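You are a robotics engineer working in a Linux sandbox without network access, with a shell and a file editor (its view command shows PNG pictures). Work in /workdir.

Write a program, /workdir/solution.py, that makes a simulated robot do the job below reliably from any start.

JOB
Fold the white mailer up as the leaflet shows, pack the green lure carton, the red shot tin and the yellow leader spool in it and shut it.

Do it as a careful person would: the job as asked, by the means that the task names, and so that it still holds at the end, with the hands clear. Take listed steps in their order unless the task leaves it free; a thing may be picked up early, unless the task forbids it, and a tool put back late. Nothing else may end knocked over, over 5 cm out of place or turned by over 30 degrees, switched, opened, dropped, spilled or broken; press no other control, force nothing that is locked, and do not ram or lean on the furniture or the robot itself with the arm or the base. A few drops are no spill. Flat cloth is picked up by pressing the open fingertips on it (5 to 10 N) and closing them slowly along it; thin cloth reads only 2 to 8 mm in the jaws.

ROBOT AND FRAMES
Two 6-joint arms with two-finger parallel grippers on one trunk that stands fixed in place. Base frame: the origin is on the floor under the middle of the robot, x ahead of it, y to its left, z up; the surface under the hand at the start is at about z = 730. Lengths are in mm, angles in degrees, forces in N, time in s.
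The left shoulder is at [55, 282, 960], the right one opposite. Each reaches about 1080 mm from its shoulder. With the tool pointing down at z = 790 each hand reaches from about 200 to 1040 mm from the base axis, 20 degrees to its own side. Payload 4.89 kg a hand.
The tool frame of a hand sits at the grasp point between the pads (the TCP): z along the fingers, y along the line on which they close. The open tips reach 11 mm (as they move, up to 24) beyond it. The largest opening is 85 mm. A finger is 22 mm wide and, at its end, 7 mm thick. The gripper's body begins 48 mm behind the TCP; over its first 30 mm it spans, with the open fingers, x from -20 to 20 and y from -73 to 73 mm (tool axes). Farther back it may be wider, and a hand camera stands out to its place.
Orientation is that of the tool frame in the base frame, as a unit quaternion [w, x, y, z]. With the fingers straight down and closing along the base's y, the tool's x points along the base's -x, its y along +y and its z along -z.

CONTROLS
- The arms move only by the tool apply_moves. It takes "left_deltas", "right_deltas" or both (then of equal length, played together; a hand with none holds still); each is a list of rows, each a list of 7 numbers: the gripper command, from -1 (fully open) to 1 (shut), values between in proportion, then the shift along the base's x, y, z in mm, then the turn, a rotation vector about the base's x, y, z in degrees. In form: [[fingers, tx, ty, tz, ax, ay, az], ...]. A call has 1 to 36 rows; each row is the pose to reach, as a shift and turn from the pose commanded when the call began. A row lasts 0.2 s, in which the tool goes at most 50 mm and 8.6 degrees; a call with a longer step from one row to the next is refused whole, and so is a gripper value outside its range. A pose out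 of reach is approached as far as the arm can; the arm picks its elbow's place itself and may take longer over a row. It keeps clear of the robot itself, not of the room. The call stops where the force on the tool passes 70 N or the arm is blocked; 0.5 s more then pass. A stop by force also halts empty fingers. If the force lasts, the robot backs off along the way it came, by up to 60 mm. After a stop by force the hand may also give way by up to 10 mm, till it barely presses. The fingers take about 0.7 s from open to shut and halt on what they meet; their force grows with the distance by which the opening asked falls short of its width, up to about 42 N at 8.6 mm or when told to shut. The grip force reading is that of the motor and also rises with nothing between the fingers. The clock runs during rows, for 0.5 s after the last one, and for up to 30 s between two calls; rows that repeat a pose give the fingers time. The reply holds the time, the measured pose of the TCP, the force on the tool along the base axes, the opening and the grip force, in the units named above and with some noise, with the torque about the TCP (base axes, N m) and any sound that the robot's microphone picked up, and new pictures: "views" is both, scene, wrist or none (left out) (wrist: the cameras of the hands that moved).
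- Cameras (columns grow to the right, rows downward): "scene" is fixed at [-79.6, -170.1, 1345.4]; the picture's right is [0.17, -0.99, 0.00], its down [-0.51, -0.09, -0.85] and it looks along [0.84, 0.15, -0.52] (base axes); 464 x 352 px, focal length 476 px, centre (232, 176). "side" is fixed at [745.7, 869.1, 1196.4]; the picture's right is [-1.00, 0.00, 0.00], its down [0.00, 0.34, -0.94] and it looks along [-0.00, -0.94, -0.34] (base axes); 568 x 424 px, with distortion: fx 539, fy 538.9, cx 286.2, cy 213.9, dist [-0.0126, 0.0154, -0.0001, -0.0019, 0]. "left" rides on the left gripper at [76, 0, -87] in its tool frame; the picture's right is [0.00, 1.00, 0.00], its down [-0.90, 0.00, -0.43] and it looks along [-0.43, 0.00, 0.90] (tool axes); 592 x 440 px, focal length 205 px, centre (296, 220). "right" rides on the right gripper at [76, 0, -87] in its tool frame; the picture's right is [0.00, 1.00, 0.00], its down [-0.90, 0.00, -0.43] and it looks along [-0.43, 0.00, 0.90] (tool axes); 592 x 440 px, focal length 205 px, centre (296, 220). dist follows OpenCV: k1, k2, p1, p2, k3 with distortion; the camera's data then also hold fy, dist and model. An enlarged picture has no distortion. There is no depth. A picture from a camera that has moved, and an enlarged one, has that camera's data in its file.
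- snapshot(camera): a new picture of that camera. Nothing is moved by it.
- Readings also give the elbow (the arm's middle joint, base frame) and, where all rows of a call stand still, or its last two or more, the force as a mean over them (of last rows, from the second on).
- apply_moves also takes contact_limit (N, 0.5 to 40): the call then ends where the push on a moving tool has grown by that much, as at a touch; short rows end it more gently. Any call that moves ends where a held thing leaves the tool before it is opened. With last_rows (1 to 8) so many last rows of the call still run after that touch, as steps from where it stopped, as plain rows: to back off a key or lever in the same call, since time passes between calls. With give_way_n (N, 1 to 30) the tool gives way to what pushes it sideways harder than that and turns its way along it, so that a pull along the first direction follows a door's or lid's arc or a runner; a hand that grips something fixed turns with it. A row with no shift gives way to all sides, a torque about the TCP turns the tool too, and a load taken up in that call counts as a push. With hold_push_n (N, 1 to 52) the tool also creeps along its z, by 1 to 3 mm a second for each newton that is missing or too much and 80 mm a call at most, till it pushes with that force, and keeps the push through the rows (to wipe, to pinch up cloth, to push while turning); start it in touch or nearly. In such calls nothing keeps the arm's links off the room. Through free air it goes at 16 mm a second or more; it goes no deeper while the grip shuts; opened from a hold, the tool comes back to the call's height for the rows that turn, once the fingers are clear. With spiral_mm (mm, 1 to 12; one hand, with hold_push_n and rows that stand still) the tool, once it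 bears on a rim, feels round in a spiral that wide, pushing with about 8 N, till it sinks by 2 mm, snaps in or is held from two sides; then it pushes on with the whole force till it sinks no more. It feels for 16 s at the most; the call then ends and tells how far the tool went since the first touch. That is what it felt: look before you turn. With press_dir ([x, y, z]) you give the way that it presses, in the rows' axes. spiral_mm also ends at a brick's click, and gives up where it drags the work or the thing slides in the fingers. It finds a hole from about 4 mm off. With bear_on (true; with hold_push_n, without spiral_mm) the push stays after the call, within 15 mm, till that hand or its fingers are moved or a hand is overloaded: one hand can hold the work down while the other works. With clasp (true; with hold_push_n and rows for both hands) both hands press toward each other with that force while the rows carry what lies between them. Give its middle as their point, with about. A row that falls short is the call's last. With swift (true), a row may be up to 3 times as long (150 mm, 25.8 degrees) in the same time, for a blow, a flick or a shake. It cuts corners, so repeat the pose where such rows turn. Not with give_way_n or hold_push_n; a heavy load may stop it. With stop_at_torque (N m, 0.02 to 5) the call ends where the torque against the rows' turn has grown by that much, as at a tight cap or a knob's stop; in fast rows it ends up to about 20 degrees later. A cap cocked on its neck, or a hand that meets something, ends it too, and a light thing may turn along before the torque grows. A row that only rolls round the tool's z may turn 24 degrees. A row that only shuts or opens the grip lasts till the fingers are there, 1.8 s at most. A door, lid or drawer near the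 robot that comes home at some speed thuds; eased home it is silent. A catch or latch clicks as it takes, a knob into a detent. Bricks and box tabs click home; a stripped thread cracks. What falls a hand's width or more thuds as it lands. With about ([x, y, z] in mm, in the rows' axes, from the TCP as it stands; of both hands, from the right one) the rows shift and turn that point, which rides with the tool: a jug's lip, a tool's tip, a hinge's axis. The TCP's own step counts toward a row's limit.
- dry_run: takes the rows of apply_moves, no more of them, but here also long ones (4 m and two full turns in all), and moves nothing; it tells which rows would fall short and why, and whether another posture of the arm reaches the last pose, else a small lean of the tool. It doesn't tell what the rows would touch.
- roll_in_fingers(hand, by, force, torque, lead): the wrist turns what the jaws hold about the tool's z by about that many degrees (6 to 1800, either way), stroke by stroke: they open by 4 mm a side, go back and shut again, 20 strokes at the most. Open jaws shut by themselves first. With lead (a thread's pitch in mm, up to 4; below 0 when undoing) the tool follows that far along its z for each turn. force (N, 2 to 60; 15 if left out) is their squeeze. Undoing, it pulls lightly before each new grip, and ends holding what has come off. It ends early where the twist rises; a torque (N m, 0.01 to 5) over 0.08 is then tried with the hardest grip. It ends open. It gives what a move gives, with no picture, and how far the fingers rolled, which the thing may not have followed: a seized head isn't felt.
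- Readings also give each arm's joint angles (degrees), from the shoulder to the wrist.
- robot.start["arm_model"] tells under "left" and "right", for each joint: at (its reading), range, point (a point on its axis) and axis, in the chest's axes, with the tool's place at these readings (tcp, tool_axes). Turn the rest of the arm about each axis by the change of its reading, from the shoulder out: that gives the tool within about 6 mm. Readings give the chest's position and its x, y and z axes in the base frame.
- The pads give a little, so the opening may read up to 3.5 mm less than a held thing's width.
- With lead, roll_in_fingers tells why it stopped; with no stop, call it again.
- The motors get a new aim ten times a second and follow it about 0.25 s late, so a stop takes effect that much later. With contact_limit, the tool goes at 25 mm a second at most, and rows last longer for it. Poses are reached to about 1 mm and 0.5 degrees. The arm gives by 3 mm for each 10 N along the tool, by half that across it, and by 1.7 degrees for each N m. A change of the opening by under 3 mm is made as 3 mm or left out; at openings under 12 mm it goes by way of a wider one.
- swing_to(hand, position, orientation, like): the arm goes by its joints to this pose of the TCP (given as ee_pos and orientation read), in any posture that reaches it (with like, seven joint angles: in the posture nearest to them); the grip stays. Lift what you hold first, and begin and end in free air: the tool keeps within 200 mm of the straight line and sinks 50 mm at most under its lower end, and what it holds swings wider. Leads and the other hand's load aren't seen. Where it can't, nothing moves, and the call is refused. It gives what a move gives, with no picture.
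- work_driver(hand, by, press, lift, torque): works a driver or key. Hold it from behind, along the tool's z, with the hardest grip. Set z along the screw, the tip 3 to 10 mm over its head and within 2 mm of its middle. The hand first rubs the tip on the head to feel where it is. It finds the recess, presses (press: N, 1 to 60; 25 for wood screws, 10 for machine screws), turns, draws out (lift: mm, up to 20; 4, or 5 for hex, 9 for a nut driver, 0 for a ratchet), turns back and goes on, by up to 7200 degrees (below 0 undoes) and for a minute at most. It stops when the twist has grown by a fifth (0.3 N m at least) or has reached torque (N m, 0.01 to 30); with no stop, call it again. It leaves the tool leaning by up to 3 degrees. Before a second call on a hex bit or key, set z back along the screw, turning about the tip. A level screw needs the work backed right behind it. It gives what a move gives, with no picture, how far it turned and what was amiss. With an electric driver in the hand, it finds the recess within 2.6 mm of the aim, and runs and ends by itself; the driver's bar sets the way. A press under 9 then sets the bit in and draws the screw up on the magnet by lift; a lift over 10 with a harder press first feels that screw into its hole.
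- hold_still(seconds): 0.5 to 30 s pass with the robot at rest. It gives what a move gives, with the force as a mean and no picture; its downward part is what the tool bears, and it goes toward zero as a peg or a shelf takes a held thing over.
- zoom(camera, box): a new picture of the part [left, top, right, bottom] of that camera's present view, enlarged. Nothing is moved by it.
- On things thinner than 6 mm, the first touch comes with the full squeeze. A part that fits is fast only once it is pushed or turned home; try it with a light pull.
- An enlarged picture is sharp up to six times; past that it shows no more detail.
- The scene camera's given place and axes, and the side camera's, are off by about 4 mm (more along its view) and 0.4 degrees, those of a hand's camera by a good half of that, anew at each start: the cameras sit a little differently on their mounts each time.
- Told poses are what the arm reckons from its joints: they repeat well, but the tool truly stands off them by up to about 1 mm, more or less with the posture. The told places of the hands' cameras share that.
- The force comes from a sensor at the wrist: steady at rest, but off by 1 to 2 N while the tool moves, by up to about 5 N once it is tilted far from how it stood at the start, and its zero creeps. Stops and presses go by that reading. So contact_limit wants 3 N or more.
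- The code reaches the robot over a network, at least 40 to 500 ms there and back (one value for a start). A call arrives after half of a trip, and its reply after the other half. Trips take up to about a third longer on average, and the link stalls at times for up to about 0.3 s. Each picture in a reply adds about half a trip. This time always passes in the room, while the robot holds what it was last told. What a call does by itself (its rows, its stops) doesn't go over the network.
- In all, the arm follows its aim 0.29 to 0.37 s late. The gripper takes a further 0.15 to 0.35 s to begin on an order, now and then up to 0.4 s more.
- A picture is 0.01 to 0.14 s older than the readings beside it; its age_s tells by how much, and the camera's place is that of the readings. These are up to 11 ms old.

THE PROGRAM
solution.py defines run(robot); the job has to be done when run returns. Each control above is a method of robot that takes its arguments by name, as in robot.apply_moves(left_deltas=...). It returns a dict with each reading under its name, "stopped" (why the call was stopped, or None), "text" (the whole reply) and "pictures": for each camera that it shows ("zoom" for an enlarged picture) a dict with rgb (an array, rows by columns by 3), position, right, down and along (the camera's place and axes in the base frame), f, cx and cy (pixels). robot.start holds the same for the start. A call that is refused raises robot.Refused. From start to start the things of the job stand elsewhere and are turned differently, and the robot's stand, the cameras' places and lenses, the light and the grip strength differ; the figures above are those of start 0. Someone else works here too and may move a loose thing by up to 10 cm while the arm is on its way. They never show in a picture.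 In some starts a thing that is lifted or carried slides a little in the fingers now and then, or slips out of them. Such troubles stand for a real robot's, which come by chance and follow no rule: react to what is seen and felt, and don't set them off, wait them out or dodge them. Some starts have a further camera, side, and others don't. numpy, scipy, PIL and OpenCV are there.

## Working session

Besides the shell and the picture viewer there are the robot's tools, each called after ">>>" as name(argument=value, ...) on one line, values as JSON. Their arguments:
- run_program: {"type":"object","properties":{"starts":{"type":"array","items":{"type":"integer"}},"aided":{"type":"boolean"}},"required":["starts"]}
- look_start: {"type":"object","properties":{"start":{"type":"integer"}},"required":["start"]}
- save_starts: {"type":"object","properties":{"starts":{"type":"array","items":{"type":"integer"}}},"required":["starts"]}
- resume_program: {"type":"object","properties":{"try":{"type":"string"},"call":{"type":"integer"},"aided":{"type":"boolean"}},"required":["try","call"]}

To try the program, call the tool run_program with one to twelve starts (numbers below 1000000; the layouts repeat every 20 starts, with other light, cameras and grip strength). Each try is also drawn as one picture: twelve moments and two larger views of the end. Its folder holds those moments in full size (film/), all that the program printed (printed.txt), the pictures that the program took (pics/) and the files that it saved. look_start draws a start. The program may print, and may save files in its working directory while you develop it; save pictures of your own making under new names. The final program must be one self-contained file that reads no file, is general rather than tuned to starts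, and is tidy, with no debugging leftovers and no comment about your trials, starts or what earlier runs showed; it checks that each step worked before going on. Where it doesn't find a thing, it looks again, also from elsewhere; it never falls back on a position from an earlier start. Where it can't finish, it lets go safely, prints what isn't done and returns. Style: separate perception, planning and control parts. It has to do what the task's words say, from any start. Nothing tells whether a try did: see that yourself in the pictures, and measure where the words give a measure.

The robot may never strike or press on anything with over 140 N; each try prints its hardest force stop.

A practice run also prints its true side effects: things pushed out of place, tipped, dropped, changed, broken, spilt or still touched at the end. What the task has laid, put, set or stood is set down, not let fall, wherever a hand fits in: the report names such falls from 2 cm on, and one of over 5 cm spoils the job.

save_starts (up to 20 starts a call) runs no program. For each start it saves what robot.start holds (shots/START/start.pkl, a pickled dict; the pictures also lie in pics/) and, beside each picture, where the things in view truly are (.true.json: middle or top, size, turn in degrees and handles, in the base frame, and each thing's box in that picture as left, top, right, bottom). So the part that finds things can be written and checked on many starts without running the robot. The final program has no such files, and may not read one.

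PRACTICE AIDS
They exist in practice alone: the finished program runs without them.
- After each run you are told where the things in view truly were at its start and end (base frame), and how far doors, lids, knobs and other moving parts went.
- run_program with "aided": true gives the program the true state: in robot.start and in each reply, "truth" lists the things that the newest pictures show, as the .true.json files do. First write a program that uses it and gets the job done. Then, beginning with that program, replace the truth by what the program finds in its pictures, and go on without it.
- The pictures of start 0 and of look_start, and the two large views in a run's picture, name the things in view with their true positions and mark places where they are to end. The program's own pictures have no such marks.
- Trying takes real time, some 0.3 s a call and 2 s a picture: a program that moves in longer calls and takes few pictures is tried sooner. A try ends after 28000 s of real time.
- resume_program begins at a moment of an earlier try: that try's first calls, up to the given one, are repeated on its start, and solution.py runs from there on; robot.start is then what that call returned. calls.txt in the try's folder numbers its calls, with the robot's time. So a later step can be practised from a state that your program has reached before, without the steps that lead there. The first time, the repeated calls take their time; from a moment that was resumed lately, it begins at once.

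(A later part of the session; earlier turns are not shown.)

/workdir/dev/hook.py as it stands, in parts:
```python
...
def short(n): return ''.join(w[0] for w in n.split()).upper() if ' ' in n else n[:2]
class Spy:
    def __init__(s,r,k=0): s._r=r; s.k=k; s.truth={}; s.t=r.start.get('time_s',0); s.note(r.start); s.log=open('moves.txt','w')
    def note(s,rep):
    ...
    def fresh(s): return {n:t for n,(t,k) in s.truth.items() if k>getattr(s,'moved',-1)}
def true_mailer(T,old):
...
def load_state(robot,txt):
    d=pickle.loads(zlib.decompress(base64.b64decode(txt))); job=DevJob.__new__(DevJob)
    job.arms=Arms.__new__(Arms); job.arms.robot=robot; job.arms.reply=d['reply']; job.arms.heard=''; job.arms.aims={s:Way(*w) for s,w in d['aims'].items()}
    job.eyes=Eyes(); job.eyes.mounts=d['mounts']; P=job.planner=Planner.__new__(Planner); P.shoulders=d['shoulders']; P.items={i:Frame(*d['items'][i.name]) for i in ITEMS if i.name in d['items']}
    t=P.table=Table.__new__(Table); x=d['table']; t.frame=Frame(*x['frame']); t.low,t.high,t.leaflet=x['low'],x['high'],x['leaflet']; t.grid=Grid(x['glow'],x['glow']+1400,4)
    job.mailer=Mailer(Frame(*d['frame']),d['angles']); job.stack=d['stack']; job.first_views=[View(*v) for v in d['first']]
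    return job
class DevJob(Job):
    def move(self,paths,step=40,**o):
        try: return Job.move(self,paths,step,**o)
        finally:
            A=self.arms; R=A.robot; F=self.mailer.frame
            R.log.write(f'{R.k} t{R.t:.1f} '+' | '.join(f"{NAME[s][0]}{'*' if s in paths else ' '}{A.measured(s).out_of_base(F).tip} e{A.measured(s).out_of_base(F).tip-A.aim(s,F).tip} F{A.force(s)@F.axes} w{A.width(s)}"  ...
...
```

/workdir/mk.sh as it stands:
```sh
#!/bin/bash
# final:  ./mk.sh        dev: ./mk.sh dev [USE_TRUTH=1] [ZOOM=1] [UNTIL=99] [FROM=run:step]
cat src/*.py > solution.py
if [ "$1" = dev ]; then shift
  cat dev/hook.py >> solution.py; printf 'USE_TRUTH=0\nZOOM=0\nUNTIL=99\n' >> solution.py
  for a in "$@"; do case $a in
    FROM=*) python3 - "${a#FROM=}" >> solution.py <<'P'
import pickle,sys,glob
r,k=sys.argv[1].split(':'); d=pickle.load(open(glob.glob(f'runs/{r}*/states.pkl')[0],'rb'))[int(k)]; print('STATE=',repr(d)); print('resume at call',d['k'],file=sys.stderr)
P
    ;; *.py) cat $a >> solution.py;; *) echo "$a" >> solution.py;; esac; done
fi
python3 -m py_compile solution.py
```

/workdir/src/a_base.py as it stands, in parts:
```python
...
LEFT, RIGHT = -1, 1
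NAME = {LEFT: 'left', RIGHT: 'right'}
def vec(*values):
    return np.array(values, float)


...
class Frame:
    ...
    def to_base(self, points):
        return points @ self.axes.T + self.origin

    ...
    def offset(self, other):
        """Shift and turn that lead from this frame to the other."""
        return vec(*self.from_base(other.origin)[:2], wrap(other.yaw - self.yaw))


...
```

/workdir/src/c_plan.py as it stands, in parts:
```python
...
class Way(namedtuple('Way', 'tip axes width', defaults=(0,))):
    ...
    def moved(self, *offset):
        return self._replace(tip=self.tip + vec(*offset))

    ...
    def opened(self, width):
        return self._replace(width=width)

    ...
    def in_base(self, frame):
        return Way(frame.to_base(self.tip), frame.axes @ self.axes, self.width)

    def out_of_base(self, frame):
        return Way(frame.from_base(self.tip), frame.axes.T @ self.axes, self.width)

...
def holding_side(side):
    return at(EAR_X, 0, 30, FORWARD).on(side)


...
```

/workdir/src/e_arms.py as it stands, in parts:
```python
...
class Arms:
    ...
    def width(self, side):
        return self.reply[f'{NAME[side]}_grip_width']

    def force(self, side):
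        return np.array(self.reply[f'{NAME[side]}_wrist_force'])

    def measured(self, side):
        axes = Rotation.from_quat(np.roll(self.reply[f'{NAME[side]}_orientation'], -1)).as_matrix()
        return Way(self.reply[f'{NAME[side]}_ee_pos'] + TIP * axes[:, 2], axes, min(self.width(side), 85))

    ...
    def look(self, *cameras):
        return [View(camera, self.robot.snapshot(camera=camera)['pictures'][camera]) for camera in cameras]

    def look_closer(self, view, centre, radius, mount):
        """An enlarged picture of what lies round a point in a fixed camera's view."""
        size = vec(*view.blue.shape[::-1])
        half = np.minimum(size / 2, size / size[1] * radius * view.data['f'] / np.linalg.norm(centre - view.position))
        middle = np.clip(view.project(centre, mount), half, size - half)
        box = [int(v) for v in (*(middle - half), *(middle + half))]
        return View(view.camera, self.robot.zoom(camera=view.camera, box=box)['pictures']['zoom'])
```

>>> run_program(starts=[6,0,4,12], aided=true)

```text
start 6: the program ran to its end; ended at 209 s after 80 calls; force stops 0; side effects: order box right side is still touched; order box right inner is still touched; picture: runs/044_start6/film.png
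truly, at the start (base frame, mm): white mailer middle [536.0, -49.0, 731.0], turned -147.0 degrees; green lure carton middle [803.0, 215.0, 738.0], turned -46.0 degrees; white mailer inside top [538.0, -52.0, 733.0], turned -147.0 degrees; red shot tin middle [685.0, 237.0, 738.0], turned -153.0 degrees; yellow leader spool middle [613.0, 178.0, 738.0], turned 153.0 degrees; white mailer lid middle [631.0, -195.0, 731.0], turned to -0.0 degrees (shut 90.0, open 0.0); white mailer right lid wing middle [543.0, -253.0, 731.0], turned to 0.0 degrees (shut 90.0, open 0.0); white mailer back wall middle [584.0, -123.0, 731.0], turned to -0.0 degrees (shut 90.0, open 0.0); white mailer right back ear middle [487.0, -184.0, 731.0], turned to 0.0 degrees (shut 90.0, open 0.0); white mailer tuck flap middle [677.0, -265.0, 731.0], turned to -0.0 degrees (shut 90.0, open 0.0); white mailer left lid wing middle [720.0, -138.0, 731.0], turned to 0.0 degrees (shut 90.0, open 0.0); white mailer right outer wall middle [431.0, -117.0, 731.0], turned to -0.0 degrees (shut 90.0, open 0.0); white mailer left back ear middle [680.0, -59.0, 731.0], turned to 0.0 degrees (shut 90.0, open 0.0); white mailer right wall top middle [402.0, -136.0, 731.0], turned to 0.0 degrees (shut 90.0, open 0.0); white mailer right inner wall middle [374.0, -155.0, 731.0], turned to 0.0 degrees (shut 90.0, open 0.0); white mailer left outer wall middle [641.0, 19.0, 731.0], turned to -0.0 degrees (shut 90.0, open 0.0)
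truly, at the end (base frame, mm): white mailer middle [475.0, -46.0, 732.0], turned -147.0 degrees; green lure carton middle [803.0, 215.0, 738.0], turned -46.0 degrees; white mailer inside top [478.0, -49.0, 733.0], turned -147.0 degrees; red shot tin middle [685.0, 237.0, 738.0], turned -153.0 degrees; yellow leader spool middle [613.0, 178.0, 738.0], turned 153.0 degrees; white mailer right wall top middle [400.0, -95.0, 795.0], turned to 90.3 degrees (shut 90.0, open 0.0); white mailer right inner wall middle [403.0, -93.0, 764.0], turned to 90.2 degrees (shut 90.0, open 0.0); white mailer right outer wall middle [397.0, -97.0, 763.0], turned to 89.6 degrees (shut 90.0, open 0.0); white mailer right front ear middle [383.0, -68.0, 762.0], turned to 89.5 degrees (shut 90.0, open 0.0); white mailer right back ear middle [417.0, -122.0, 762.0], turned to 89.5 degrees (shut 90.0, open 0.0); white mailer left inner wall middle [560.0, 9.0, 793.0], turned to 64.0 degrees (shut 90.0, open 0.0); white mailer left wall top middle [586.0, 26.0, 784.0], turned to 53.8 degrees (shut 90.0, open 0.0); white mailer left back ear middle [569.0, -23.0, 762.0], turned to 88.8 degrees (shut 90.0, open 0.0); white mailer left front ear middle [534.0, 31.0, 762.0], turned to 88.4 degrees (shut 90.0, open 0.0); white mailer left outer wall middle [570.0, 16.0, 756.0], turned to 51.1 degrees (shut 90.0, open 0.0); white mailer left lid wing middle [617.0, -71.0, 833.0], turned to -6.6 degrees (shut 90.0, open 0.0)
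truly, parts that move: white mailer lid turns from 90 (shut) to 0 (open) degrees: -0 at the start, -76.4 to 0.9 on the way, -37.8 at the end; white mailer right lid wing turns from 90 (shut) to 0 (open) degrees: 0 at the start, 0 to 1.6 on the way, 1.2 at the end; white mailer back wall turns from 90 (shut) to 0 (open) degrees: -0 at the start, -0.1 to 161.4 on the way, 88.2 at the end; white mailer right back ear turns from 90 (shut) to 0 (open) degrees: 0 at the start, -72.3 to 91.5 on the way, 89.5 at the end; white mailer tuck flap turns from 90 (shut) to 0 (open) degrees: -0 at the start, -0 to 1 on the way, 0.9 at the end; white mailer left lid wing turns from 90 (shut) to 0 (open) degrees: 0 at the start, -13 to 0 on the way, -6.6 at the end; white mailer right outer wall turns from 90 (shut) to 0 (open) degrees: -0 at the start, -0 to 90.4 on the way, 89.6 at the end; white mailer left back ear turns from 90 (shut) to 0 (open) degrees: 0 at the start, -72.3 to 92.9 on the way, 88.8 at the end
0@0 t0 finding the mailer
1@6 t11 raising the front wall
2@17 t41 creasing the back wall
   look27 reckon[ 0.  -0.6  0.1] ba39 fr90
3@27 t58 raising the back wall
   slide [  8. -50.   0.]
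   look40 reckon[ 0.5 -0.4  0.1] ba85 RBE-35 LBE-35 fr90
4@40 t87 folding the right ears
   look47 reckon[-0.2  0.1  0. ] ba81 RBE91 RFE91 fr90
5@47 t111 locking the right wall
   !51  stopped in row 26 (right hand): the held thing left the tool; the commanded pose is now the measured one
   !54 click, click
6@55 t141 changing hands
   look61 reckon[ 0.9 -0.   0.2] li-38 ba88 RBE90 RO90 RT90 RI90 RFE90 fr90
   slide [44. 14.  0.]
7@62 t155 folding the left ears
   look69 reckon[ 0.2  0.5 -0.5] ba88 RBE90 RO90 LBE93 RT90 RI90 LFE90 RFE90 fr90
8@69 t176 locking the left wall
   !73  stopped in row 26 (left hand): the held thing left the tool; the commanded pose is now the measured one
FAILED 77 Failure('the tabs did not click home') ['<lambda>:1098', 'lock_side:1282']
   now [1.2 0.1 0. ] RBE90 LW-7 RO90 LBE89 RT90 RI90 LO51 LT54 LI64 LFE88 RFE90 [0.0, 9.5]

start 0: the program ran to its end; ended at 23 s after 17 calls; force stops 1, the hardest at 70 N; side effects: order box is still touched; order box front is still touched; picture: runs/044_start0/film.png
truly, at the start (base frame, mm): white mailer middle [574.0, -135.0, 731.0], turned -149.0 degrees; green lure carton middle [860.0, 20.0, 738.0], turned -148.0 degrees; white mailer inside top [576.0, -138.0, 733.0], turned -149.0 degrees; red shot tin middle [820.0, 127.0, 738.0], turned 2.0 degrees; yellow leader spool middle [946.0, 145.0, 738.0], turned 161.0 degrees; white mailer right lid wing middle [573.0, -339.0, 731.0], turned to 0.0 degrees (shut 90.0, open 0.0); white mailer lid middle [663.0, -285.0, 731.0], turned to -0.0 degrees (shut 90.0, open 0.0); white mailer right back ear middle [519.0, -268.0, 731.0], turned to 0.0 degrees (shut 90.0, open 0.0); white mailer tuck flap middle [706.0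, -356.0, 731.0], turned to -0.0 degrees (shut 90.0, open 0.0); white mailer back wall middle [619.0, -211.0, 731.0], turned to -0.0 degrees (shut 90.0, open 0.0); white mailer right outer wall middle [466.0, -199.0, 731.0], turned to -0.0 degrees (shut 90.0, open 0.0); white mailer right wall top middle [436.0, -217.0, 731.0], turned to 0.0 degrees (shut 90.0, open 0.0); white mailer left lid wing middle [754.0, -231.0, 731.0], turned to 0.0 degrees (shut 90.0, open 0.0); white mailer right inner wall middle [407.0, -235.0, 731.0], turned to 0.0 degrees (shut 90.0, open 0.0); white mailer left back ear middle [717.0, -150.0, 731.0], turned to 0.0 degrees (shut 90.0, open 0.0); white mailer left front ear middle [628.0, -2.0, 731.0], turned to -0.0 degrees (shut 90.0, open 0.0)
truly, at the end (base frame, mm): white mailer middle [576.0, -138.0, 731.0], turned -150.0 degrees; green lure carton middle [860.0, 20.0, 738.0], turned -148.0 degrees; white mailer inside top [578.0, -142.0, 733.0], turned -150.0 degrees; red shot tin middle [820.0, 127.0, 738.0], turned 2.0 degrees; yellow leader spool middle [946.0, 145.0, 738.0], turned 161.0 degrees; white mailer front wall middle [532.0, -63.0, 732.0], turned to 0.4 degrees (shut 90.0, open 0.0); white mailer back wall middle [620.0, -215.0, 732.0], turned to 0.1 degrees (shut 90.0, open 0.0); white mailer left front ear middle [632.0, -6.0, 732.0], turned to 0.1 degrees (shut 90.0, open 0.0); white mailer right back ear middle [520.0, -271.0, 732.0], turned to 0.0 degrees (shut 90.0, open 0.0); white mailer left back ear middle [719.0, -155.0, 732.0], turned to 0.2 degrees (shut 90.0, open 0.0); white mailer lid middle [664.0, -289.0, 732.0], turned to -0.1 degrees (shut 90.0, open 0.0); white mailer left outer wall middle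 [684.0, -75.0, 732.0], turned to 0.2 degrees (shut 90.0, open 0.0); white mailer right outer wall middle [468.0, -201.0, 732.0], turned to 0.8 degrees (shut 90.0, open 0.0); white mailer right front ear middle [433.0, -121.0, 732.0], turned to 0.0 degrees (shut 90.0, open 0.0); white mailer left wall top middle [714.0, -58.0, 732.0], turned to -0.0 degrees (shut 90.0, open 0.0); white mailer right lid wing middle [573.0, -342.0, 732.0], turned to -0.0 degrees (shut 90.0, open 0.0)
truly, parts that move: white mailer right lid wing turns from 90 (shut) to 0 (open) degrees: 0 at the start, 0 to 0 on the way, -0 at the end; white mailer lid turns from 90 (shut) to 0 (open) degrees: -0 at the start, -0.1 to -0 on the way, -0.1 at the end; white mailer right back ear turns from 90 (shut) to 0 (open) degrees: 0 at the start, 0 to 0 on the way, 0 at the end; white mailer tuck flap turns from 90 (shut) to 0 (open) degrees: -0 at the start, -0 to -0 on the way, -0 at the end; white mailer back wall turns from 90 (shut) to 0 (open) degrees: -0 at the start, -0 to 0.1 on the way, 0.1 at the end; white mailer right outer wall turns from 90 (shut) to 0 (open) degrees: -0 at the start, -0 to 0.8 on the way, 0.8 at the end; white mailer right wall top turns from 90 (shut) to 0 (open) degrees: 0 at the start, 0 to 0 on the way, -0 at the end; white mailer left lid wing turns from 90 (shut) to 0 (open) degrees: 0 at the start, 0 to 0 on the way, 0 at the end
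0@0 t0 finding the mailer
1@6 t9 raising the front wall
   !14  stopped in row 10 (right hand): the force on the tool passed its limit at 70 N (the readings are from after the stop); the commanded pose is now the measured one
FAILED 14 Failure('an arm could not follow its path') ['raise_front:1209', 'move:1485', 'move:1108', 'move:1049']
   now [-0.1 -3.7  0.9]  [60.5, 0.0]

start 4: the program ran to its end; ended at 329 s after 157 calls; force stops 0; side effects: none; picture: runs/044_start4/film.png
truly, at the start (base frame, mm): white mailer middle [490.0, -194.0, 731.0], turned -138.0 degrees; green lure carton middle [621.0, 53.0, 738.0], turned -7.0 degrees; white mailer inside top [493.0, -197.0, 733.0], turned -138.0 degrees; red shot tin middle [790.0, 111.0, 738.0], turned -151.0 degrees; yellow leader spool middle [735.0, 223.0, 738.0], turned 47.0 degrees; white mailer tuck flap middle [661.0, -386.0, 731.0], turned to 0.0 degrees (shut 90.0, open 0.0); white mailer lid middle [606.0, -324.0, 731.0], turned to -0.0 degrees (shut 90.0, open 0.0); white mailer right lid wing middle [528.0, -394.0, 731.0], turned to 0.0 degrees (shut 90.0, open 0.0); white mailer left lid wing middle [685.0, -254.0, 731.0], turned to 0.0 degrees (shut 90.0, open 0.0); white mailer back wall middle [549.0, -259.0, 731.0], turned to -0.0 degrees (shut 90.0, open 0.0); white mailer right back ear middle [462.0, -335.0, 731.0], turned to 0.0 degrees (shut 90.0, open 0.0); white mailer left back ear middle [633.0, -182.0, 731.0], turned to 0.0 degrees (shut 90.0, open 0.0); reel foot middle [911.0, -532.0, 766.0], turned 45.0 degrees; leaflet middle [970.0, -270.0, 863.0], turned 45.0 degrees; red lead boot middle [740.0, -688.0, 754.0], turned -45.0 degrees; white mailer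 right outer wall middle [397.0, -277.0, 731.0], turned to -0.0 degrees (shut 90.0, open 0.0)
truly, at the end (base frame, mm): white mailer middle [486.0, -70.0, 731.0], turned -133.0 degrees; green lure carton middle [486.0, -69.0, 741.0], turned 47.0 degrees; white mailer inside top [489.0, -73.0, 733.0], turned -133.0 degrees; red shot tin middle [487.0, -68.0, 758.0], turned -134.0 degrees; yellow leader spool middle [485.0, -70.0, 774.0], turned 93.0 degrees; white mailer right wall top middle [424.0, -136.0, 795.0], turned to 85.2 degrees (shut 90.0, open 0.0); white mailer left wall top middle [548.0, -4.0, 795.0], turned to 87.0 degrees (shut 90.0, open 0.0); white mailer right back ear middle [447.0, -157.0, 761.0], turned to 89.5 degrees (shut 90.0, open 0.0); white mailer right lid wing middle [431.0, -129.0, 770.0], turned to 94.0 degrees (shut 90.0, open 0.0); white mailer left front ear middle [525.0, 17.0, 762.0], turned to 89.5 degrees (shut 90.0, open 0.0); white mailer right outer wall middle [422.0, -138.0, 763.0], turned to 89.6 degrees (shut 90.0, open 0.0); white mailer right inner wall middle [427.0, -133.0, 764.0], turned to 94.1 degrees (shut 90.0, open 0.0); white mailer left lid wing middle [542.0, -12.0, 770.0], turned to 94.2 degrees (shut 90.0, open 0.0); white mailer left outer wall middle [550.0, -2.0, 763.0], turned to 89.6 degrees (shut 90.0, open 0.0); white mailer left inner wall middle [545.0, -7.0, 764.0], turned to 92.4 degrees (shut 90.0, open 0.0); white mailer back wall middle [527.0, -108.0, 763.0], turned to 91.2 degrees (shut 90.0, open 0.0)
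truly, parts that move: white mailer tuck flap turns from 90 (shut) to 0 (open) degrees: 0 at the start, 0 to 112.4 on the way, 89.6 at the end; white mailer lid turns from 90 (shut) to 0 (open) degrees: -0 at the start, -76.7 to 90.1 on the way, 90.1 at the end; white mailer right lid wing turns from 90 (shut) to 0 (open) degrees: 0 at the start, 0 to 94.3 on the way, 94 at the end; white mailer left lid wing turns from 90 (shut) to 0 (open) degrees: 0 at the start, -17.4 to 94.4 on the way, 94.2 at the end; white mailer back wall turns from 90 (shut) to 0 (open) degrees: -0 at the start, -0.1 to 161.9 on the way, 91.2 at the end; white mailer right back ear turns from 90 (shut) to 0 (open) degrees: 0 at the start, -74.4 to 92.2 on the way, 89.5 at the end; white mailer left back ear turns from 90 (shut) to 0 (open) degrees: 0 at the start, -74.4 to 92.2 on the way, 89.5 at the end; white mailer right outer wall turns from 90 (shut) to 0 (open) degrees: -0 at the start, -0 to 90.4 on the way, 89.6 at the end
0@0 t0 finding the mailer
1@6 t9 raising the front wall
2@17 t34 creasing the back wall
   look27 reckon[ 1.6 -0.9  0.2] ba39 fr90
3@27 t49 raising the back wall
   slide [ 28. -88.   0.]
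   look40 reckon[ 1.9 -1.5 -0.1] ba85 RBE-35 fr90
4@40 t73 folding the right ears
   slide [-72. 116.   3.]
   look48 reckon[-0.2  0.4  0.2] ba86 RBE92 RFE91 fr90
5@48 t95 locking the right wall
   !52  stopped in row 26 (right hand): the held thing left the tool; the commanded pose is now the measured one
   !55 click, click
6@56 t123 changing hands
   look62 reckon[-0.7  0.6  0.1] li-36 ba88 RBE90 RO90 RT87 RI93 RFE90 fr90
   slide [ 44. -58.   6.]
7@63 t134 folding the left ears
   look70 reckon[ 0.2  0.3 -0.2] ba88 RBE90 LBE92 RO90 RT87 RI94 LFE90 RFE90 fr90
8@70 t153 locking the left wall
   !76 click, click
9@77 t178 setting the tray ready
   look81 reckon[-0.4  0.8  0.2] li-39 ba89 RBE90 RO90 LT87 RT87 RI94 LFE90 RFE90 fr90
   slide [-88. -58.  -4.]
   look87 reckon[ 0.5  0.2 -0.1] LW-10 RBE90 RO90 LT87 LO90 RT86 LI92 RI94 LFE90 RFE90
10@87 t189 packing the green lure carton
   look96 reckon[-0.  -0.2 -0. ] li-39 ba89 LBE90 RO90 LT87 LO90 RT86 LI92 RI94 LFE90 fr90
11@99 t208 packing the red shot tin
   look108 reckon[0. 0. 0.] li-39 ba89 RBE90 RO90 LT87 LO90 RT86 LI92 RI94 RFE90 fr90
12@111 t229 packing the yellow leader spool
   look120 reckon[0. 0. 0.] li-39 ba89 LBE90 RO90 LT87 LO90 RT86 LI92 RI94 LFE90 fr90
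13@123 t250 folding the wings
   look127 reckon[0.  0.2 0. ] LW-10 RBE90 LBE90 RO90 LT87 LO90 RT86 LI92 RI94 LFE90
   look142 reckon[ 0.7 -1.2 -0.4] li11 RW94 LW94 ba90 RBE90 LBE90 LT87 LO90 RT85 LI92
14@142 t298 folding the tuck flap
15@145 t312 shutting the lid
   look149 reckon[0.5 2.3 0. ] li6 RW94 LW94 ba90 RBE90 LBE90 RO90 LT87 RT85 LI92 RI94
   look157 reckon[ 0.1  0.1 -0.1] RW94 LW94 ba91 RBE90 RO90 LT87 LO90 RT85 LI92 RI94 LFE90
END 157 328.5

start 12: the program ran to its end; ended at 367 s after 157 calls; force stops 0; side effects: none; picture: runs/044_start12/film.png
truly, at the start (base frame, mm): white mailer middle [458.0, -162.0, 731.0], turned -127.0 degrees; green lure carton middle [697.0, 87.0, 738.0], turned -16.0 degrees; white mailer inside top [461.0, -164.0, 733.0], turned -127.0 degrees; red shot tin middle [750.0, -27.0, 738.0], turned 144.0 degrees; yellow leader spool middle [833.0, 61.0, 738.0], turned 64.0 degrees; white mailer right lid wing middle [534.0, -352.0, 731.0], turned to 0.0 degrees (shut 90.0, open 0.0); white mailer tuck flap middle [663.0, -317.0, 731.0], turned to -0.0 degrees (shut 90.0, open 0.0); white mailer lid middle [597.0, -267.0, 731.0], turned to -0.0 degrees (shut 90.0, open 0.0); white mailer right back ear middle [458.0, -306.0, 731.0], turned to 0.0 degrees (shut 90.0, open 0.0); white mailer back wall middle [528.0, -215.0, 731.0], turned to -0.0 degrees (shut 90.0, open 0.0); white mailer left inner wall middle [575.0, -7.0, 731.0], turned to 0.0 degrees (shut 90.0, open 0.0); white mailer left lid wing middle [661.0, -184.0, 731.0], turned to 0.0 degrees (shut 90.0, open 0.0); white mailer right outer wall middle [383.0, -262.0, 731.0], turned to -0.0 degrees (shut 90.0, open 0.0); white mailer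 left wall top middle [555.0, -35.0, 731.0], turned to 0.0 degrees (shut 90.0, open 0.0); white mailer right wall top middle [362.0, -289.0, 731.0], turned to 0.0 degrees (shut 90.0, open 0.0); white mailer right inner wall middle [341.0, -317.0, 731.0], turned to 0.0 degrees (shut 90.0, open 0.0)
truly, at the end (base frame, mm): white mailer middle [507.0, -112.0, 731.0], turned -137.0 degrees; green lure carton middle [506.0, -112.0, 741.0], turned 42.0 degrees; white mailer inside top [510.0, -115.0, 733.0], turned -137.0 degrees; red shot tin middle [507.0, -111.0, 758.0], turned 44.0 degrees; yellow leader spool middle [508.0, -112.0, 774.0], turned 106.0 degrees; white mailer left wall top middle [572.0, -50.0, 795.0], turned to 88.8 degrees (shut 90.0, open 0.0); white mailer right wall top middle [441.0, -174.0, 795.0], turned to 87.3 degrees (shut 90.0, open 0.0); white mailer right back ear middle [462.0, -196.0, 761.0], turned to 89.5 degrees (shut 90.0, open 0.0); white mailer right lid wing middle [448.0, -168.0, 770.0], turned to 94.1 degrees (shut 90.0, open 0.0); white mailer left front ear middle [551.0, -27.0, 762.0], turned to 89.5 degrees (shut 90.0, open 0.0); white mailer right outer wall middle [439.0, -176.0, 763.0], turned to 89.6 degrees (shut 90.0, open 0.0); white mailer right inner wall middle [444.0, -171.0, 764.0], turned to 92.1 degrees (shut 90.0, open 0.0); white mailer left lid wing middle [565.0, -58.0, 770.0], turned to 94.3 degrees (shut 90.0, open 0.0); white mailer left outer wall middle [575.0, -48.0, 763.0], turned to 89.6 degrees (shut 90.0, open 0.0); white mailer left inner wall middle [570.0, -53.0, 764.0], turned to 90.5 degrees (shut 90.0, open 0.0); white mailer back wall middle [545.0, -153.0, 763.0], turned to 91.2 degrees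 (shut 90.0, open 0.0)
truly, parts that move: white mailer right lid wing turns from 90 (shut) to 0 (open) degrees: 0 at the start, 0 to 94.3 on the way, 94.1 at the end; white mailer tuck flap turns from 90 (shut) to 0 (open) degrees: -0 at the start, -0 to 113.2 on the way, 89.7 at the end; white mailer lid turns from 90 (shut) to 0 (open) degrees: -0 at the start, -76.9 to 89.9 on the way, 89.9 at the end; white mailer right back ear turns from 90 (shut) to 0 (open) degrees: 0 at the start, -74.8 to 92.8 on the way, 89.5 at the end; white mailer back wall turns from 90 (shut) to 0 (open) degrees: -0 at the start, -0.1 to 162.2 on the way, 91.2 at the end; white mailer left inner wall turns from 90 (shut) to 0 (open) degrees: 0 at the start, 0 to 110.4 on the way, 90.5 at the end; white mailer left lid wing turns from 90 (shut) to 0 (open) degrees: 0 at the start, -24.2 to 94.5 on the way, 94.3 at the end; white mailer right outer wall turns from 90 (shut) to 0 (open) degrees: -0 at the start, -0 to 90.4 on the way, 89.6 at the end
0@0 t0 finding the mailer
1@6 t10 raising the front wall
2@17 t37 creasing the back wall
   look27 reckon[ 0.7 -0.3  0.1] ba39 fr90
3@27 t54 raising the back wall
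   slide [ -0. -14. -10.]
   look40 reckon[ 1.6 -0.9 -0.1] RBE-36 ba86 fr89
4@40 t80 folding the right ears
   slide [-42. 102.   3.]
   look48 reckon[-0.4  1.   0.5] RBE93 ba82 RFE90 fr90
5@48 t105 locking the right wall
   !54 click, click
6@55 t132 changing hands
   look61 reckon[ 0.1 -0.9  0.3] li-37 RBE90 ba88 RO90 RT89 RI92 RFE90 fr90
   slide [ -0. -30.   0.]
7@62 t145 folding the left ears
   look69 reckon[-0.6 -0.2 -0.3] RBE90 ba88 RO90 RT89 RI92 LFE88 LBE93 RFE90 fr90
8@69 t166 locking the left wall
   !73  stopped in row 26 (left hand): the held thing left the tool; the commanded pose is now the measured one
   !76 click, click
9@77 t195 setting the tray ready
   look81 reckon[ 0.2 -1.6 -0.1] li-37 RBE90 ba89 RO90 LT89 RT89 RI92 LFE90 RFE90 fr90
   slide [-30. -66.  -3.]
   look87 reckon[-0.2 -0.1  0.2] RBE90 LI90 LW-15 RO90 LT89 RT88 RI92 LO90 LFE90 RFE90
10@87 t207 packing the green lure carton
   look96 reckon[ 0.1  0.1 -0. ] li-37 RBE90 ba89 LI90 RO90 LT89 RT88 RI92 LO90 RFE90 fr90
11@99 t232 packing the red shot tin
   look108 reckon[0. 0. 0.] li-37 RBE90 ba89 LI90 RO90 LT89 RT88 RI92 LO90 LBE90 fr90
12@111 t256 packing the yellow leader spool
   look120 reckon[0. 0. 0.] li-37 RBE90 ba89 LI90 RO90 LT89 RT88 RI92 LO90 RFE90 fr90
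13@123 t280 folding the wings
   look127 reckon[-0.1 -0.1  0. ] RBE90 LI90 LW-15 RO90 LT89 RT88 RI92 LO90 LFE90 LBE90
   look142 reckon[ 1.1 -1.1 -1. ] RW94 tu2 li10 RBE90 ba90 LI90 LW94 LT89 RT87 LO90 LBE90
14@142 t331 folding the tuck flap
15@145 t346 shutting the lid
   look149 reckon[0.9 2.3 0.1] RW94 li6 RBE90 ba90 LI90 LW94 RO90 LT89 RT87 RI92 LBE90
   look157 reckon[ 0.1 -0.1  0.1] RW94 RBE90 ba91 LI90 LW94 RO90 LT89 RT87 RI92 LO90 LFE90
END 157 365.2
```

```bash
cd /workdir
echo == 0; tail -n +4 runs/044_start0/moves.txt; for s in 6 4 12; do echo == $s; sed -n 6,8p runs/044_start$s/moves.txt;  awk '$1>=69 && $1<=77' runs/044_start$s/moves.txt; done; echo R; for s in 6 4 12; do awk '$1>=49 && $1<=55' runs/044_start$s/moves.txt | cut -d'|' -f2; echo; done
```

```text
== 0
10 t15.8 l [-29.3 -94.9  87.7] e[0.2 0.2 0.1] F[-0.3 -0.1  0.1] w60.5 | r*[-7.7 39.3  9.4] e[ 0.3 -0.7  0.4] F[-2.   0.4  1.6] w0.0
13 t19.9 l*[-30.5 -94.8   2.9] e[-0.5  0.2 -0.7] F[-0.2 -0.3  0.2] w60.5 | r [-8.1 40.3  7.5] e[-0.1  0.1  0. ] F[ 4.8 -5.6 45.6] w0.0
14 t22.3 l*[-31.2 -84.5  -4.7] e[0. 0. 0.] F[ 0.7 -0.3  2.7] w60.5 | r [-7.8 43.4  8.3] e[0.3 3.2 0.9] F[0.6 0.9 5.5] w0.0
== 6
14 t30.9 l*[-30.7 -81.6  13.9] e[-0.7 -7.2 -1. ] F[ -4.6 -20.2   1.6] w63.5 | r [-6.5 41.4  7.1] e[0.  1.9 0. ] F[ 5.8  0.9 43.2] w0.0
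15 t33.6 l*[-30.8 -27.8  60.1] e[-0.8 -1.7  5. ] F[-2.6 -4.3 11.9] w62.0 | r [-6.4 41.6  7.1] e[0.1 2.2 0. ] F[ 5.3  0.8 43.3] w0.0
16 t39.3 l*[-30.3 -54.5  31.4] e[-0.3  1.9  1.4] F[-1.4  2.9 -0.2] w2.8 | r [-6.6 41.5  7.1] e[-0.1  2.1  0. ] F[ 5.2  0.6 44. ] w0.0
70 t181.5 l*[-201.6  -47.    18.4] e[0.2 0.1 1.2] F[-0.6 -1.9  2.4] w0.0 | r*[95.7  0.2 30.3] e[0.4 0.2 0.2] F[ 0.1  0.1 -0.5] w9.5
71 t183.6 l*[-171.   -48.    56.9] e[-0.4 -0.9  1.6] F[-1.9 -2.4  1.8] w0.0 | r*[91.   0.6 29.9] e[ 1.   0.6 -0.1] F[2.4 1.4 0.7] w9.5
72 t187.5 l*[-50.5  -1.1  82.8] e[-0.  -1.1  2. ] F[-0.1 -1.8  1.7] w0.0 | r*[90.5  0.5 30. ] e[0.5 0.5 0. ] F[ 0.6  1.5 -0.3] w9.5
74 t195.0 l*[-86.8  -0.6  28.9] e[-0.  -0.6  1.6] F[ 0.  -0.1  2.8] w29.2 | r [89.8  0.2 29.9] e[-0.2  0.2 -0.1] F[-0.   1.2 -0.4] w9.5
75 t198.5 l*[-90.8  -0.6  30. ] e[-0.8 -0.6  2. ] F[-0.9 -2.9  8.6] w9.2 | r [90.3  0.2 29.9] e[ 0.3  0.2 -0.1] F[2.3 1.5 0.4] w9.5
76 t201.1 l*[-90.9  -0.1  29.5] e[-0.9 -0.1 13.5] F[-0.3 -8.4 31.8] w9.2 | r [90.3  0.2 30.2] e[0.3 0.2 0.2] F[1.5 2.2 0. ] w9.5
77 t206.2 l*[-89.4  -0.2  84.6] e[ 0.6 -0.2 -0.4] F[-0.6 -0.3  0. ] w0.0 | r [89.9  0.2 30. ] e[-0.1  0.2  0. ] F[ 0.8 -0.  -0.1] w9.5
== 4
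14 t25.1 l*[-30.9 -81.2  12.9] e[-0.9 -6.8 -2. ] F[ -4.3 -18.9   1.3] w63.4 | r [-8.6 42.7  7.2] e[-0.4  2.8 -0.1] F[ 4.5 -1.4 45.3] w0.0
15 t27.4 l*[-30.8 -26.4  60.4] e[-0.8 -0.3  5.3] F[-2.6 -4.3 12. ] w62.1 | r [-8.7 42.9  7.2] e[-0.4  3.1 -0.1] F[ 4.3 -1.2 45.5] w0.0
16 t32.8 l*[-30.5 -53.9  30.8] e[-0.5  2.5  0.8] F[0.4 4.3 0.5] w3.2 | r [-8.7 42.8  7.2] e[-0.4  2.9 -0.1] F[ 4.3 -1.7 45.8] w0.0
71 t156.7 l*[-201.5  -47.1   18.2] e[ 0.3 -0.   1. ] F[-2.1  1.8  0.3] w0.0 | r*[95.6 -0.3 30. ] e[ 0.3 -0.3 -0.1] F[-0.4 -0.  -0.5] w9.6
72 t158.5 l*[-171.   -47.7   56.2] e[-0.4 -0.5  0.9] F[-3.3 -0.4  0. ] w0.0 | r*[91.1  0.5 30.1] e[1.1 0.5 0.1] F[ 1.2  2.3 -0.4] w9.6
73 t162.0 l*[-50.5   0.2  82.9] e[-0.   0.2  2.1] F[ 0.2 -0.2  2. ] w0.0 | r*[90.3 -0.  29.8] e[ 0.3 -0.  -0.2] F[ 0.4  0.8 -0.6] w9.6
74 t168.0 l*[-86.4   0.7  30.4] e[0.4 0.7 3.2] F[2.9 1.1 4.4] w27.5 | r [89.8 -0.3 29.9] e[-0.2 -0.3 -0.1] F[-1.8 -0.3 -0.7] w9.6
75 t171.2 l*[-89.9   0.5  32. ] e[0.1 0.5 4. ] F[ 1.5 -2.3  7.6] w9.3 | r [90.1 -0.3 30.2] e[ 0.1 -0.3  0.2] F[-0.5  0.3 -0.3] w9.6
76 t173.4 l*[-89.8   0.8  30.4] e[ 0.2  0.8 14.4] F[ 0.8 -8.5 29.9] w9.6 | r [90.1 -0.5 30.3] e[ 0.1 -0.5  0.3] F[-2.  1. -1.] w9.6
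77 t178.1 l*[-90.1  -0.2  86.1] e[-0.1 -0.2  1.1] F[ 0.4  0.5 -0.2] w0.0 | r [90.2 -0.3 30.1] e[ 0.2 -0.3  0.1] F[-0.2 -0.1 -0.2] w9.6
== 12
14 t27.6 l*[-30.5 -81.3  13.7] e[-0.5 -6.9 -1.2] F[ -2.5 -15.7   0.7] w63.7 | r [-8.6 42.8  7.3] e[-0.1  2.4  0.2] F[ 1.5 -1.5 43.6] w0.0
15 t30.1 l*[-30.  -28.2  58.4] e[-0.  -2.1  3.3] F[-1.1 -3.8  7.9] w61.6 | r [-8.6 42.9  7.3] e[-0.1  2.6  0.2] F[ 1.6 -2.4 43.7] w0.0
16 t35.8 l*[-30.  -54.5  30.9] e[-0.   1.9  0.9] F[ 1.   5.  -0.4] w3.2 | r [-8.6 42.9  7.3] e[-0.1  2.5  0.2] F[ 0.6 -1.6 43.8] w0.0
70 t171.1 l*[-201.9  -46.9   17.7] e[-0.1  0.2  0.6] F[-2.5  0.2  1.7] w0.0 | r*[95.8  0.7 29.6] e[ 0.5  0.7 -0.5] F[ 0.4 -0.1 -0.5] w9.7
71 t173.1 l*[-170.8  -47.7   55.9] e[-0.3 -0.6  0.6] F[-4.3 -1.5  1.4] w0.0 | r*[90.8  1.  29.8] e[ 0.8  1.  -0.2] F[ 2.1  1.3 -0.4] w9.7
72 t176.8 l*[-50.1  -0.1  82.2] e[ 0.4 -0.1  1.4] F[-0.  -1.3  2.4] w0.0 | r*[90.6  0.4 30.9] e[0.6 0.4 0.9] F[ 1.  -1.3  3.4] w9.7
74 t184.2 l*[-86.8  -0.3  27.4] e[ 0.  -0.3  0.1] F[ 0.1 -0.6  1.4] w31.0 | r [90.2  0.1 30.7] e[0.2 0.1 0.7] F[ 0.4 -0.2 -0.8] w9.7
75 t187.6 l*[-90.    0.1  29.2] e[0.  0.1 1.2] F[-0.1 -0.8  3. ] w9.4 | r [90.4  0.2 30.6] e[0.4 0.2 0.6] F[ 1.1  0.1 -0.9] w9.7
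76 t190.0 l*[-89.4   0.1  26.3] e[ 0.6  0.1 10.3] F[ 0.7 -7.1 22.4] w9.7 | r [90.4  0.2 30.4] e[0.4 0.2 0.4] F[-1.2  0.4 -2.1] w9.7
77 t194.9 l*[-90.1   0.5  84.9] e[-0.1  0.5 -0.1] F[ 0.7 -0.3  0. ] w0.0 | r [90.3  0.1 30.9] e[0.3 0.1 0.9] F[-0.1 -0.1 -0.8] w9.7
R
 r*[171.3 -47.7  55.1] e[ 0.8 -0.6 -0.2] F[ 1.4 -1.4  0.3] w0.0
 r*[50.6 -0.8 81.3] e[ 0.1 -0.8  0.5] F[ 0.9 -0.5  2.5] w0.0
 r*[86.   0.3 27.6] e[-0.7  0.3  0.3] F[-0.5  1.1  1. ] w30.5
 r*[90.2 -0.3 29.3] e[ 0.2 -0.3  1.3] F[1.  1.2 3.2] w9.2
 r*[89.8 -0.5 27. ] e[-0.2 -0.5 11. ] F[ 7.   1.3 29.4] w9.5
 r*[90.5  0.1 85. ] e[0.5 0.1 0. ] F[ 0.   0.2 -0.1] w0.0

 r*[206.1 -30.6  26.5] e[-0.1 -0.1  0.3] F[0.3 0.9 0. ] w0.0
 r*[170.5 -47.9  55.8] e[-0.  -0.8  0.4] F[ 1.6  1.1 -0.5] w0.0
 r*[50.2 -0.3 81.5] e[-0.3 -0.3  0.7] F[-0.2 -1.1  1.7] w0.0
 r*[87.  -0.3 27.4] e[ 0.2 -0.3  0.1] F[-1.6 -0.1  1.3] w30.4
 r*[89.6  0.2 29.4] e[-0.4  0.2  1.4] F[-4.3 -0.3  2.2] w9.3
 r*[89.3  0.3 27.2] e[-0.7  0.3 11.2] F[ 1.6 -3.2 29.4] w9.6

 r*[207.  -29.9  26.3] e[0.8 0.6 0.2] F[ 0.7 -1.3 -0.4] w0.0
 r*[171.1 -47.2  55.1] e[ 0.5 -0.1 -0.3] F[ 1.7 -2.1 -0.7] w0.0
 r*[50.7  0.  81.1] e[0.2 0.  0.3] F[ 0.8 -0.6  1.3] w0.0
 r*[86.4  0.3 27.3] e[-0.3  0.3  0. ] F[-1.6  0.4  1.1] w28.4
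 r*[90.   0.  29.2] e[-0.   0.   1.2] F[-4.1  0.2  1.7] w9.4
 r*[89.7  0.3 25.5] e[-0.3  0.3  9.5] F[ 1.6 -4.8 25.5] w9.7
 r*[90.8  0.3 84.4] e[ 0.8  0.3 -0.6] F[ 0.2 -0.2 -0.4] w0.0
```

View /workdir/runs/044_start12/film.png

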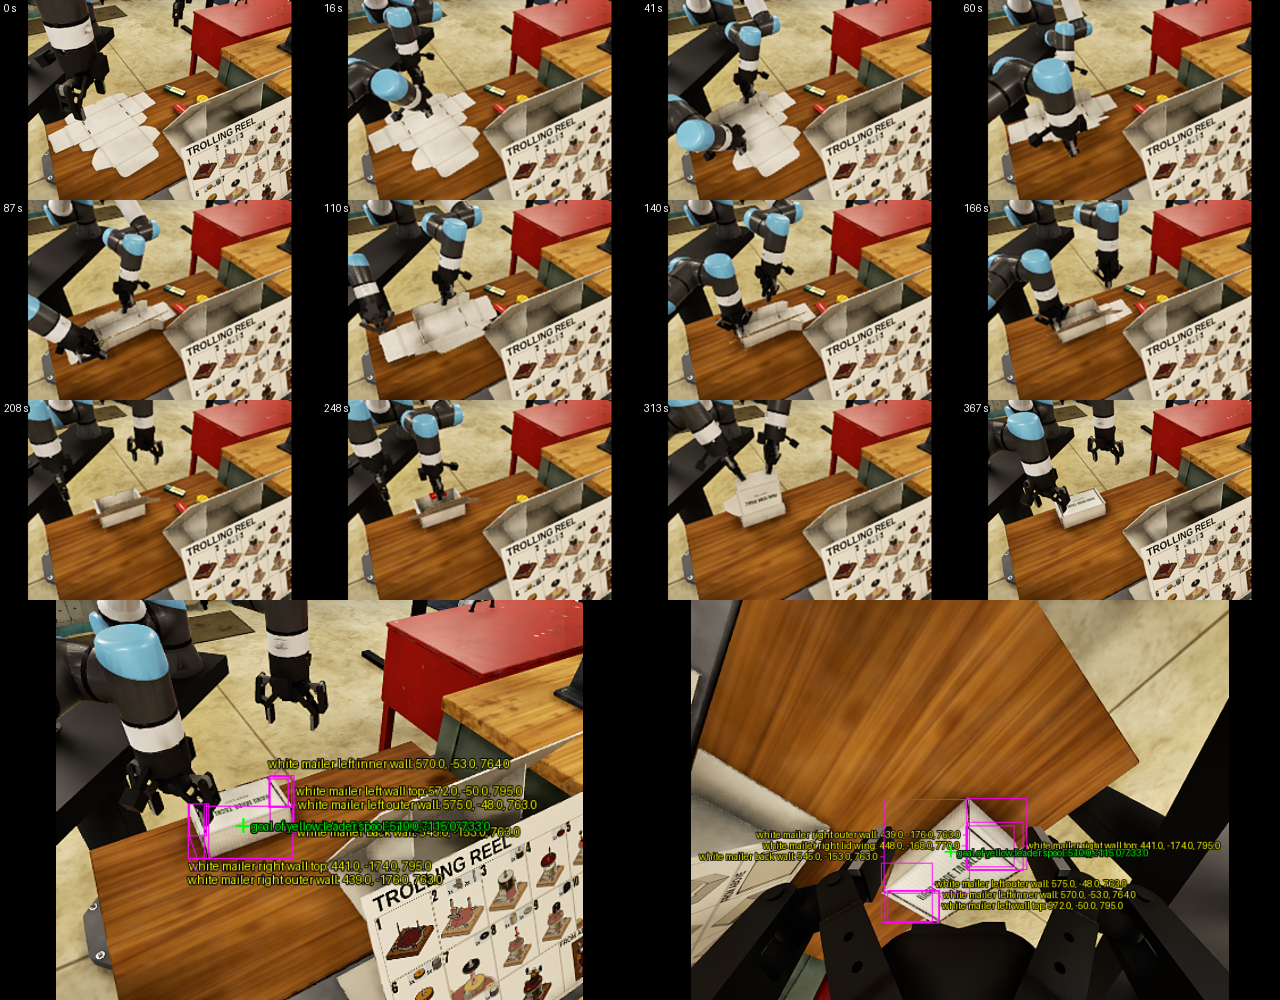

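```bash
cd /workdir && cat >> dev/hook.py <<'E'
def resumed(robot,k,**aims):
    R=Spy(robot,k); job=load_state(R,STATE['state']); R.step='exp'
    if 'left_ee_pos' in robot.start: job.arms.reply=robot.start
    for s in NAME:
        if NAME[s] in aims: job.arms.aims[s]=aims[NAME[s]].in_base(job.mailer.frame)
    return job
def peek(job,tag,cams=('scene',),only=''):
    A=job.arms; A.look(*cams); t,a=true_mailer(A.robot.fresh(),job.mailer); F=job.mailer.frame
    print(tag,f'@{A.robot.k}',F.offset(t.frame),' '.join(f'{short(n)}{v:.1f}' for n,v in a.items() if only in n and abs(v)>1.5),'|',' | '.join(f"{A.measured(s).out_of_base(F).tip} F{A.force(s)@F.axes} w{A.width(s)}" for s in NAME))
def closeup(job,point,radius=90,cam='scene'):
    v=[v for v in job.first_views if v.camera==cam][0]; return job.arms.look_closer(v,job.mailer.frame.to_base(point),radius,np.zeros(6))
E
cat > dev/x.py <<'E'
def run(robot):
    g=holding_side(LEFT); job=resumed(robot,76,left=g.moved(0,0,-14),right=holding_side(RIGHT))
    peek(job,'now',('scene','left','right'),'left'); closeup(job,vec(-70,0,30),80)
    for tag,p in (('deeper',[g.moved(0,0,-18)]*5),('out',[g.moved(-3,0,-14)]*5),('in',[g.moved(3,0,-14)]*5),('y+',[g.moved(0,3,-14)]*5),('y-',[g.moved(0,-3,-14)]*5)):
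        job.move({LEFT:p}); peek(job,tag,('scene','right'),'left')
        if job.arms.heard: break
E
./mk.sh dev FROM=044_start6:8 dev/x.py
```

```text
resume at call 69
```

>>> resume_program(try="044_start6", call=76, aided=true)

```text
start 6: the program crashed; ended at 204 s after 3 calls; force stops 0; side effects: order box right side is still touched; order box right inner is still touched; order box left side is still touched; order box left inner is still touched; picture: runs/045_start6/film.png
truly, at the start (base frame, mm): white mailer middle [536.0, -49.0, 731.0], turned -147.0 degrees; green lure carton middle [803.0, 215.0, 738.0], turned -46.0 degrees; white mailer inside top [538.0, -52.0, 733.0], turned -147.0 degrees; red shot tin middle [685.0, 237.0, 738.0], turned -153.0 degrees; yellow leader spool middle [613.0, 178.0, 738.0], turned 153.0 degrees; white mailer lid middle [631.0, -195.0, 731.0], turned to -0.0 degrees (shut 90.0, open 0.0); white mailer right lid wing middle [543.0, -253.0, 731.0], turned to 0.0 degrees (shut 90.0, open 0.0); white mailer back wall middle [584.0, -123.0, 731.0], turned to -0.0 degrees (shut 90.0, open 0.0); white mailer right back ear middle [487.0, -184.0, 731.0], turned to 0.0 degrees (shut 90.0, open 0.0); white mailer tuck flap middle [677.0, -265.0, 731.0], turned to -0.0 degrees (shut 90.0, open 0.0); white mailer left lid wing middle [720.0, -138.0, 731.0], turned to 0.0 degrees (shut 90.0, open 0.0); white mailer right outer wall middle [431.0, -117.0, 731.0], turned to -0.0 degrees (shut 90.0, open 0.0); white mailer left back ear middle [680.0, -59.0, 731.0], turned to 0.0 degrees (shut 90.0, open 0.0); white mailer right wall top middle [402.0, -136.0, 731.0], turned to 0.0 degrees (shut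 90.0, open 0.0); white mailer right inner wall middle [374.0, -155.0, 731.0], turned to 0.0 degrees (shut 90.0, open 0.0); white mailer left outer wall middle [641.0, 19.0, 731.0], turned to -0.0 degrees (shut 90.0, open 0.0)
truly, at the end (base frame, mm): white mailer middle [475.0, -46.0, 732.0], turned -147.0 degrees; green lure carton middle [803.0, 215.0, 738.0], turned -46.0 degrees; white mailer inside top [477.0, -49.0, 733.0], turned -147.0 degrees; red shot tin middle [685.0, 237.0, 738.0], turned -153.0 degrees; yellow leader spool middle [613.0, 178.0, 738.0], turned 153.0 degrees; white mailer right wall top middle [399.0, -95.0, 795.0], turned to 90.2 degrees (shut 90.0, open 0.0); white mailer left wall top middle [551.0, 3.0, 796.0], turned to 71.5 degrees (shut 90.0, open 0.0); white mailer left inner wall middle [548.0, 1.0, 766.0], turned to 108.6 degrees (shut 90.0, open 0.0); white mailer left outer wall middle [553.0, 5.0, 763.0], turned to 90.1 degrees (shut 90.0, open 0.0); white mailer right inner wall middle [402.0, -93.0, 764.0], turned to 90.2 degrees (shut 90.0, open 0.0); white mailer right outer wall middle [397.0, -97.0, 763.0], turned to 89.6 degrees (shut 90.0, open 0.0); white mailer left front ear middle [534.0, 30.0, 762.0], turned to 89.7 degrees (shut 90.0, open 0.0); white mailer left back ear middle [568.0, -24.0, 762.0], turned to 89.7 degrees (shut 90.0, open 0.0); white mailer right front ear middle [382.0, -68.0, 762.0], turned to 89.5 degrees (shut 90.0, open 0.0); white mailer right back ear middle [417.0, -122.0, 763.0], turned to 89.5 degrees (shut 90.0, open 0.0); white mailer front wall middle [444.0, 2.0, 763.0], turned to 89.4 degrees (shut 90.0, open 0.0)
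truly, parts that move: white mailer lid turns from 90 (shut) to 0 (open) degrees: -0 at the start, -76.4 to 0.9 on the way, -37.8 at the end; white mailer right lid wing turns from 90 (shut) to 0 (open) degrees: 0 at the start, 0 to 1.6 on the way, 1.2 at the end; white mailer back wall turns from 90 (shut) to 0 (open) degrees: -0 at the start, -0.1 to 161.4 on the way, 88.2 at the end; white mailer right back ear turns from 90 (shut) to 0 (open) degrees: 0 at the start, -72.3 to 91.5 on the way, 89.5 at the end; white mailer tuck flap turns from 90 (shut) to 0 (open) degrees: -0 at the start, -0 to 1 on the way, 0.9 at the end; white mailer left lid wing turns from 90 (shut) to 0 (open) degrees: 0 at the start, -13 to 0 on the way, -6.7 at the end; white mailer right outer wall turns from 90 (shut) to 0 (open) degrees: -0 at the start, -0 to 90.4 on the way, 89.6 at the end; white mailer left back ear turns from 90 (shut) to 0 (open) degrees: 0 at the start, -72.3 to 92.9 on the way, 89.7 at the end
Traceback (most recent call last):
  File "solution.py", line 1543, in run
    peek(job,'now',('scene','left','right'),'left'); closeup(job,vec(-70,0,30),80)
    ~~~~^^^^^^^^^^^^^^^^^^^^^^^^^^^^^^^^^^^^^^^^^^^
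  File "solution.py", line 1533, in peek
    A=job.arms; A.look(*cams); t,a=true_mailer(A.robot.fresh(),job.mailer); F=job.mailer.frame
                                               ~~~~~~~~~~~~~^^
  File "solution.py", line 1458, in fresh
    def fresh(s): return {n:t for n,(t,k) in s.truth.items() if k>getattr(s,'moved',-1)}
                                                                ^^^^^^^^^^^^^^^^^^^^^^^
TypeError: '>' not supported between instances of 'int' and 'function'
```

```bash
cd /workdir && sed -i 's/def __init__(s,r,k=0): s._r=r; s.k=k;/def __init__(s,r,k=0): s._r=r; s.k=k; s.moved=-1;/' dev/hook.py && cat > dev/x.py <<'E'
def run(robot):
    g=holding_side(LEFT); job=resumed(robot,76,left=g.moved(0,0,-14),right=holding_side(RIGHT))
    peek(job,'now',('scene','right'),'left')
    for tag,p in (('up',[g.moved(0,0,0)]*2),('open',[g.moved(0,0,0).opened(15)]*4),('rise',[g.moved(0,0,8).opened(15)]*2),('light',[g.moved(0,0,8).opened(7.5)]*4),('d2',[g.moved(0,0,2).opened(7.5)]*3),('d-4',[g.moved(0,0,-4).opened(7.5)]*3),('d-10',[g.moved(0,0,-10).opened(7.5)]*3),('d-16',[g.moved(0,0,-16).opened(7.5)]*3)):
        job.move({LEFT:p}); peek(job,tag,('right',),'left'); print('   grip',job.arms.reply['left_gripper_force'])
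E
./mk.sh dev FROM=044_start6:8 dev/x.py
```

```text
resume at call 69
```

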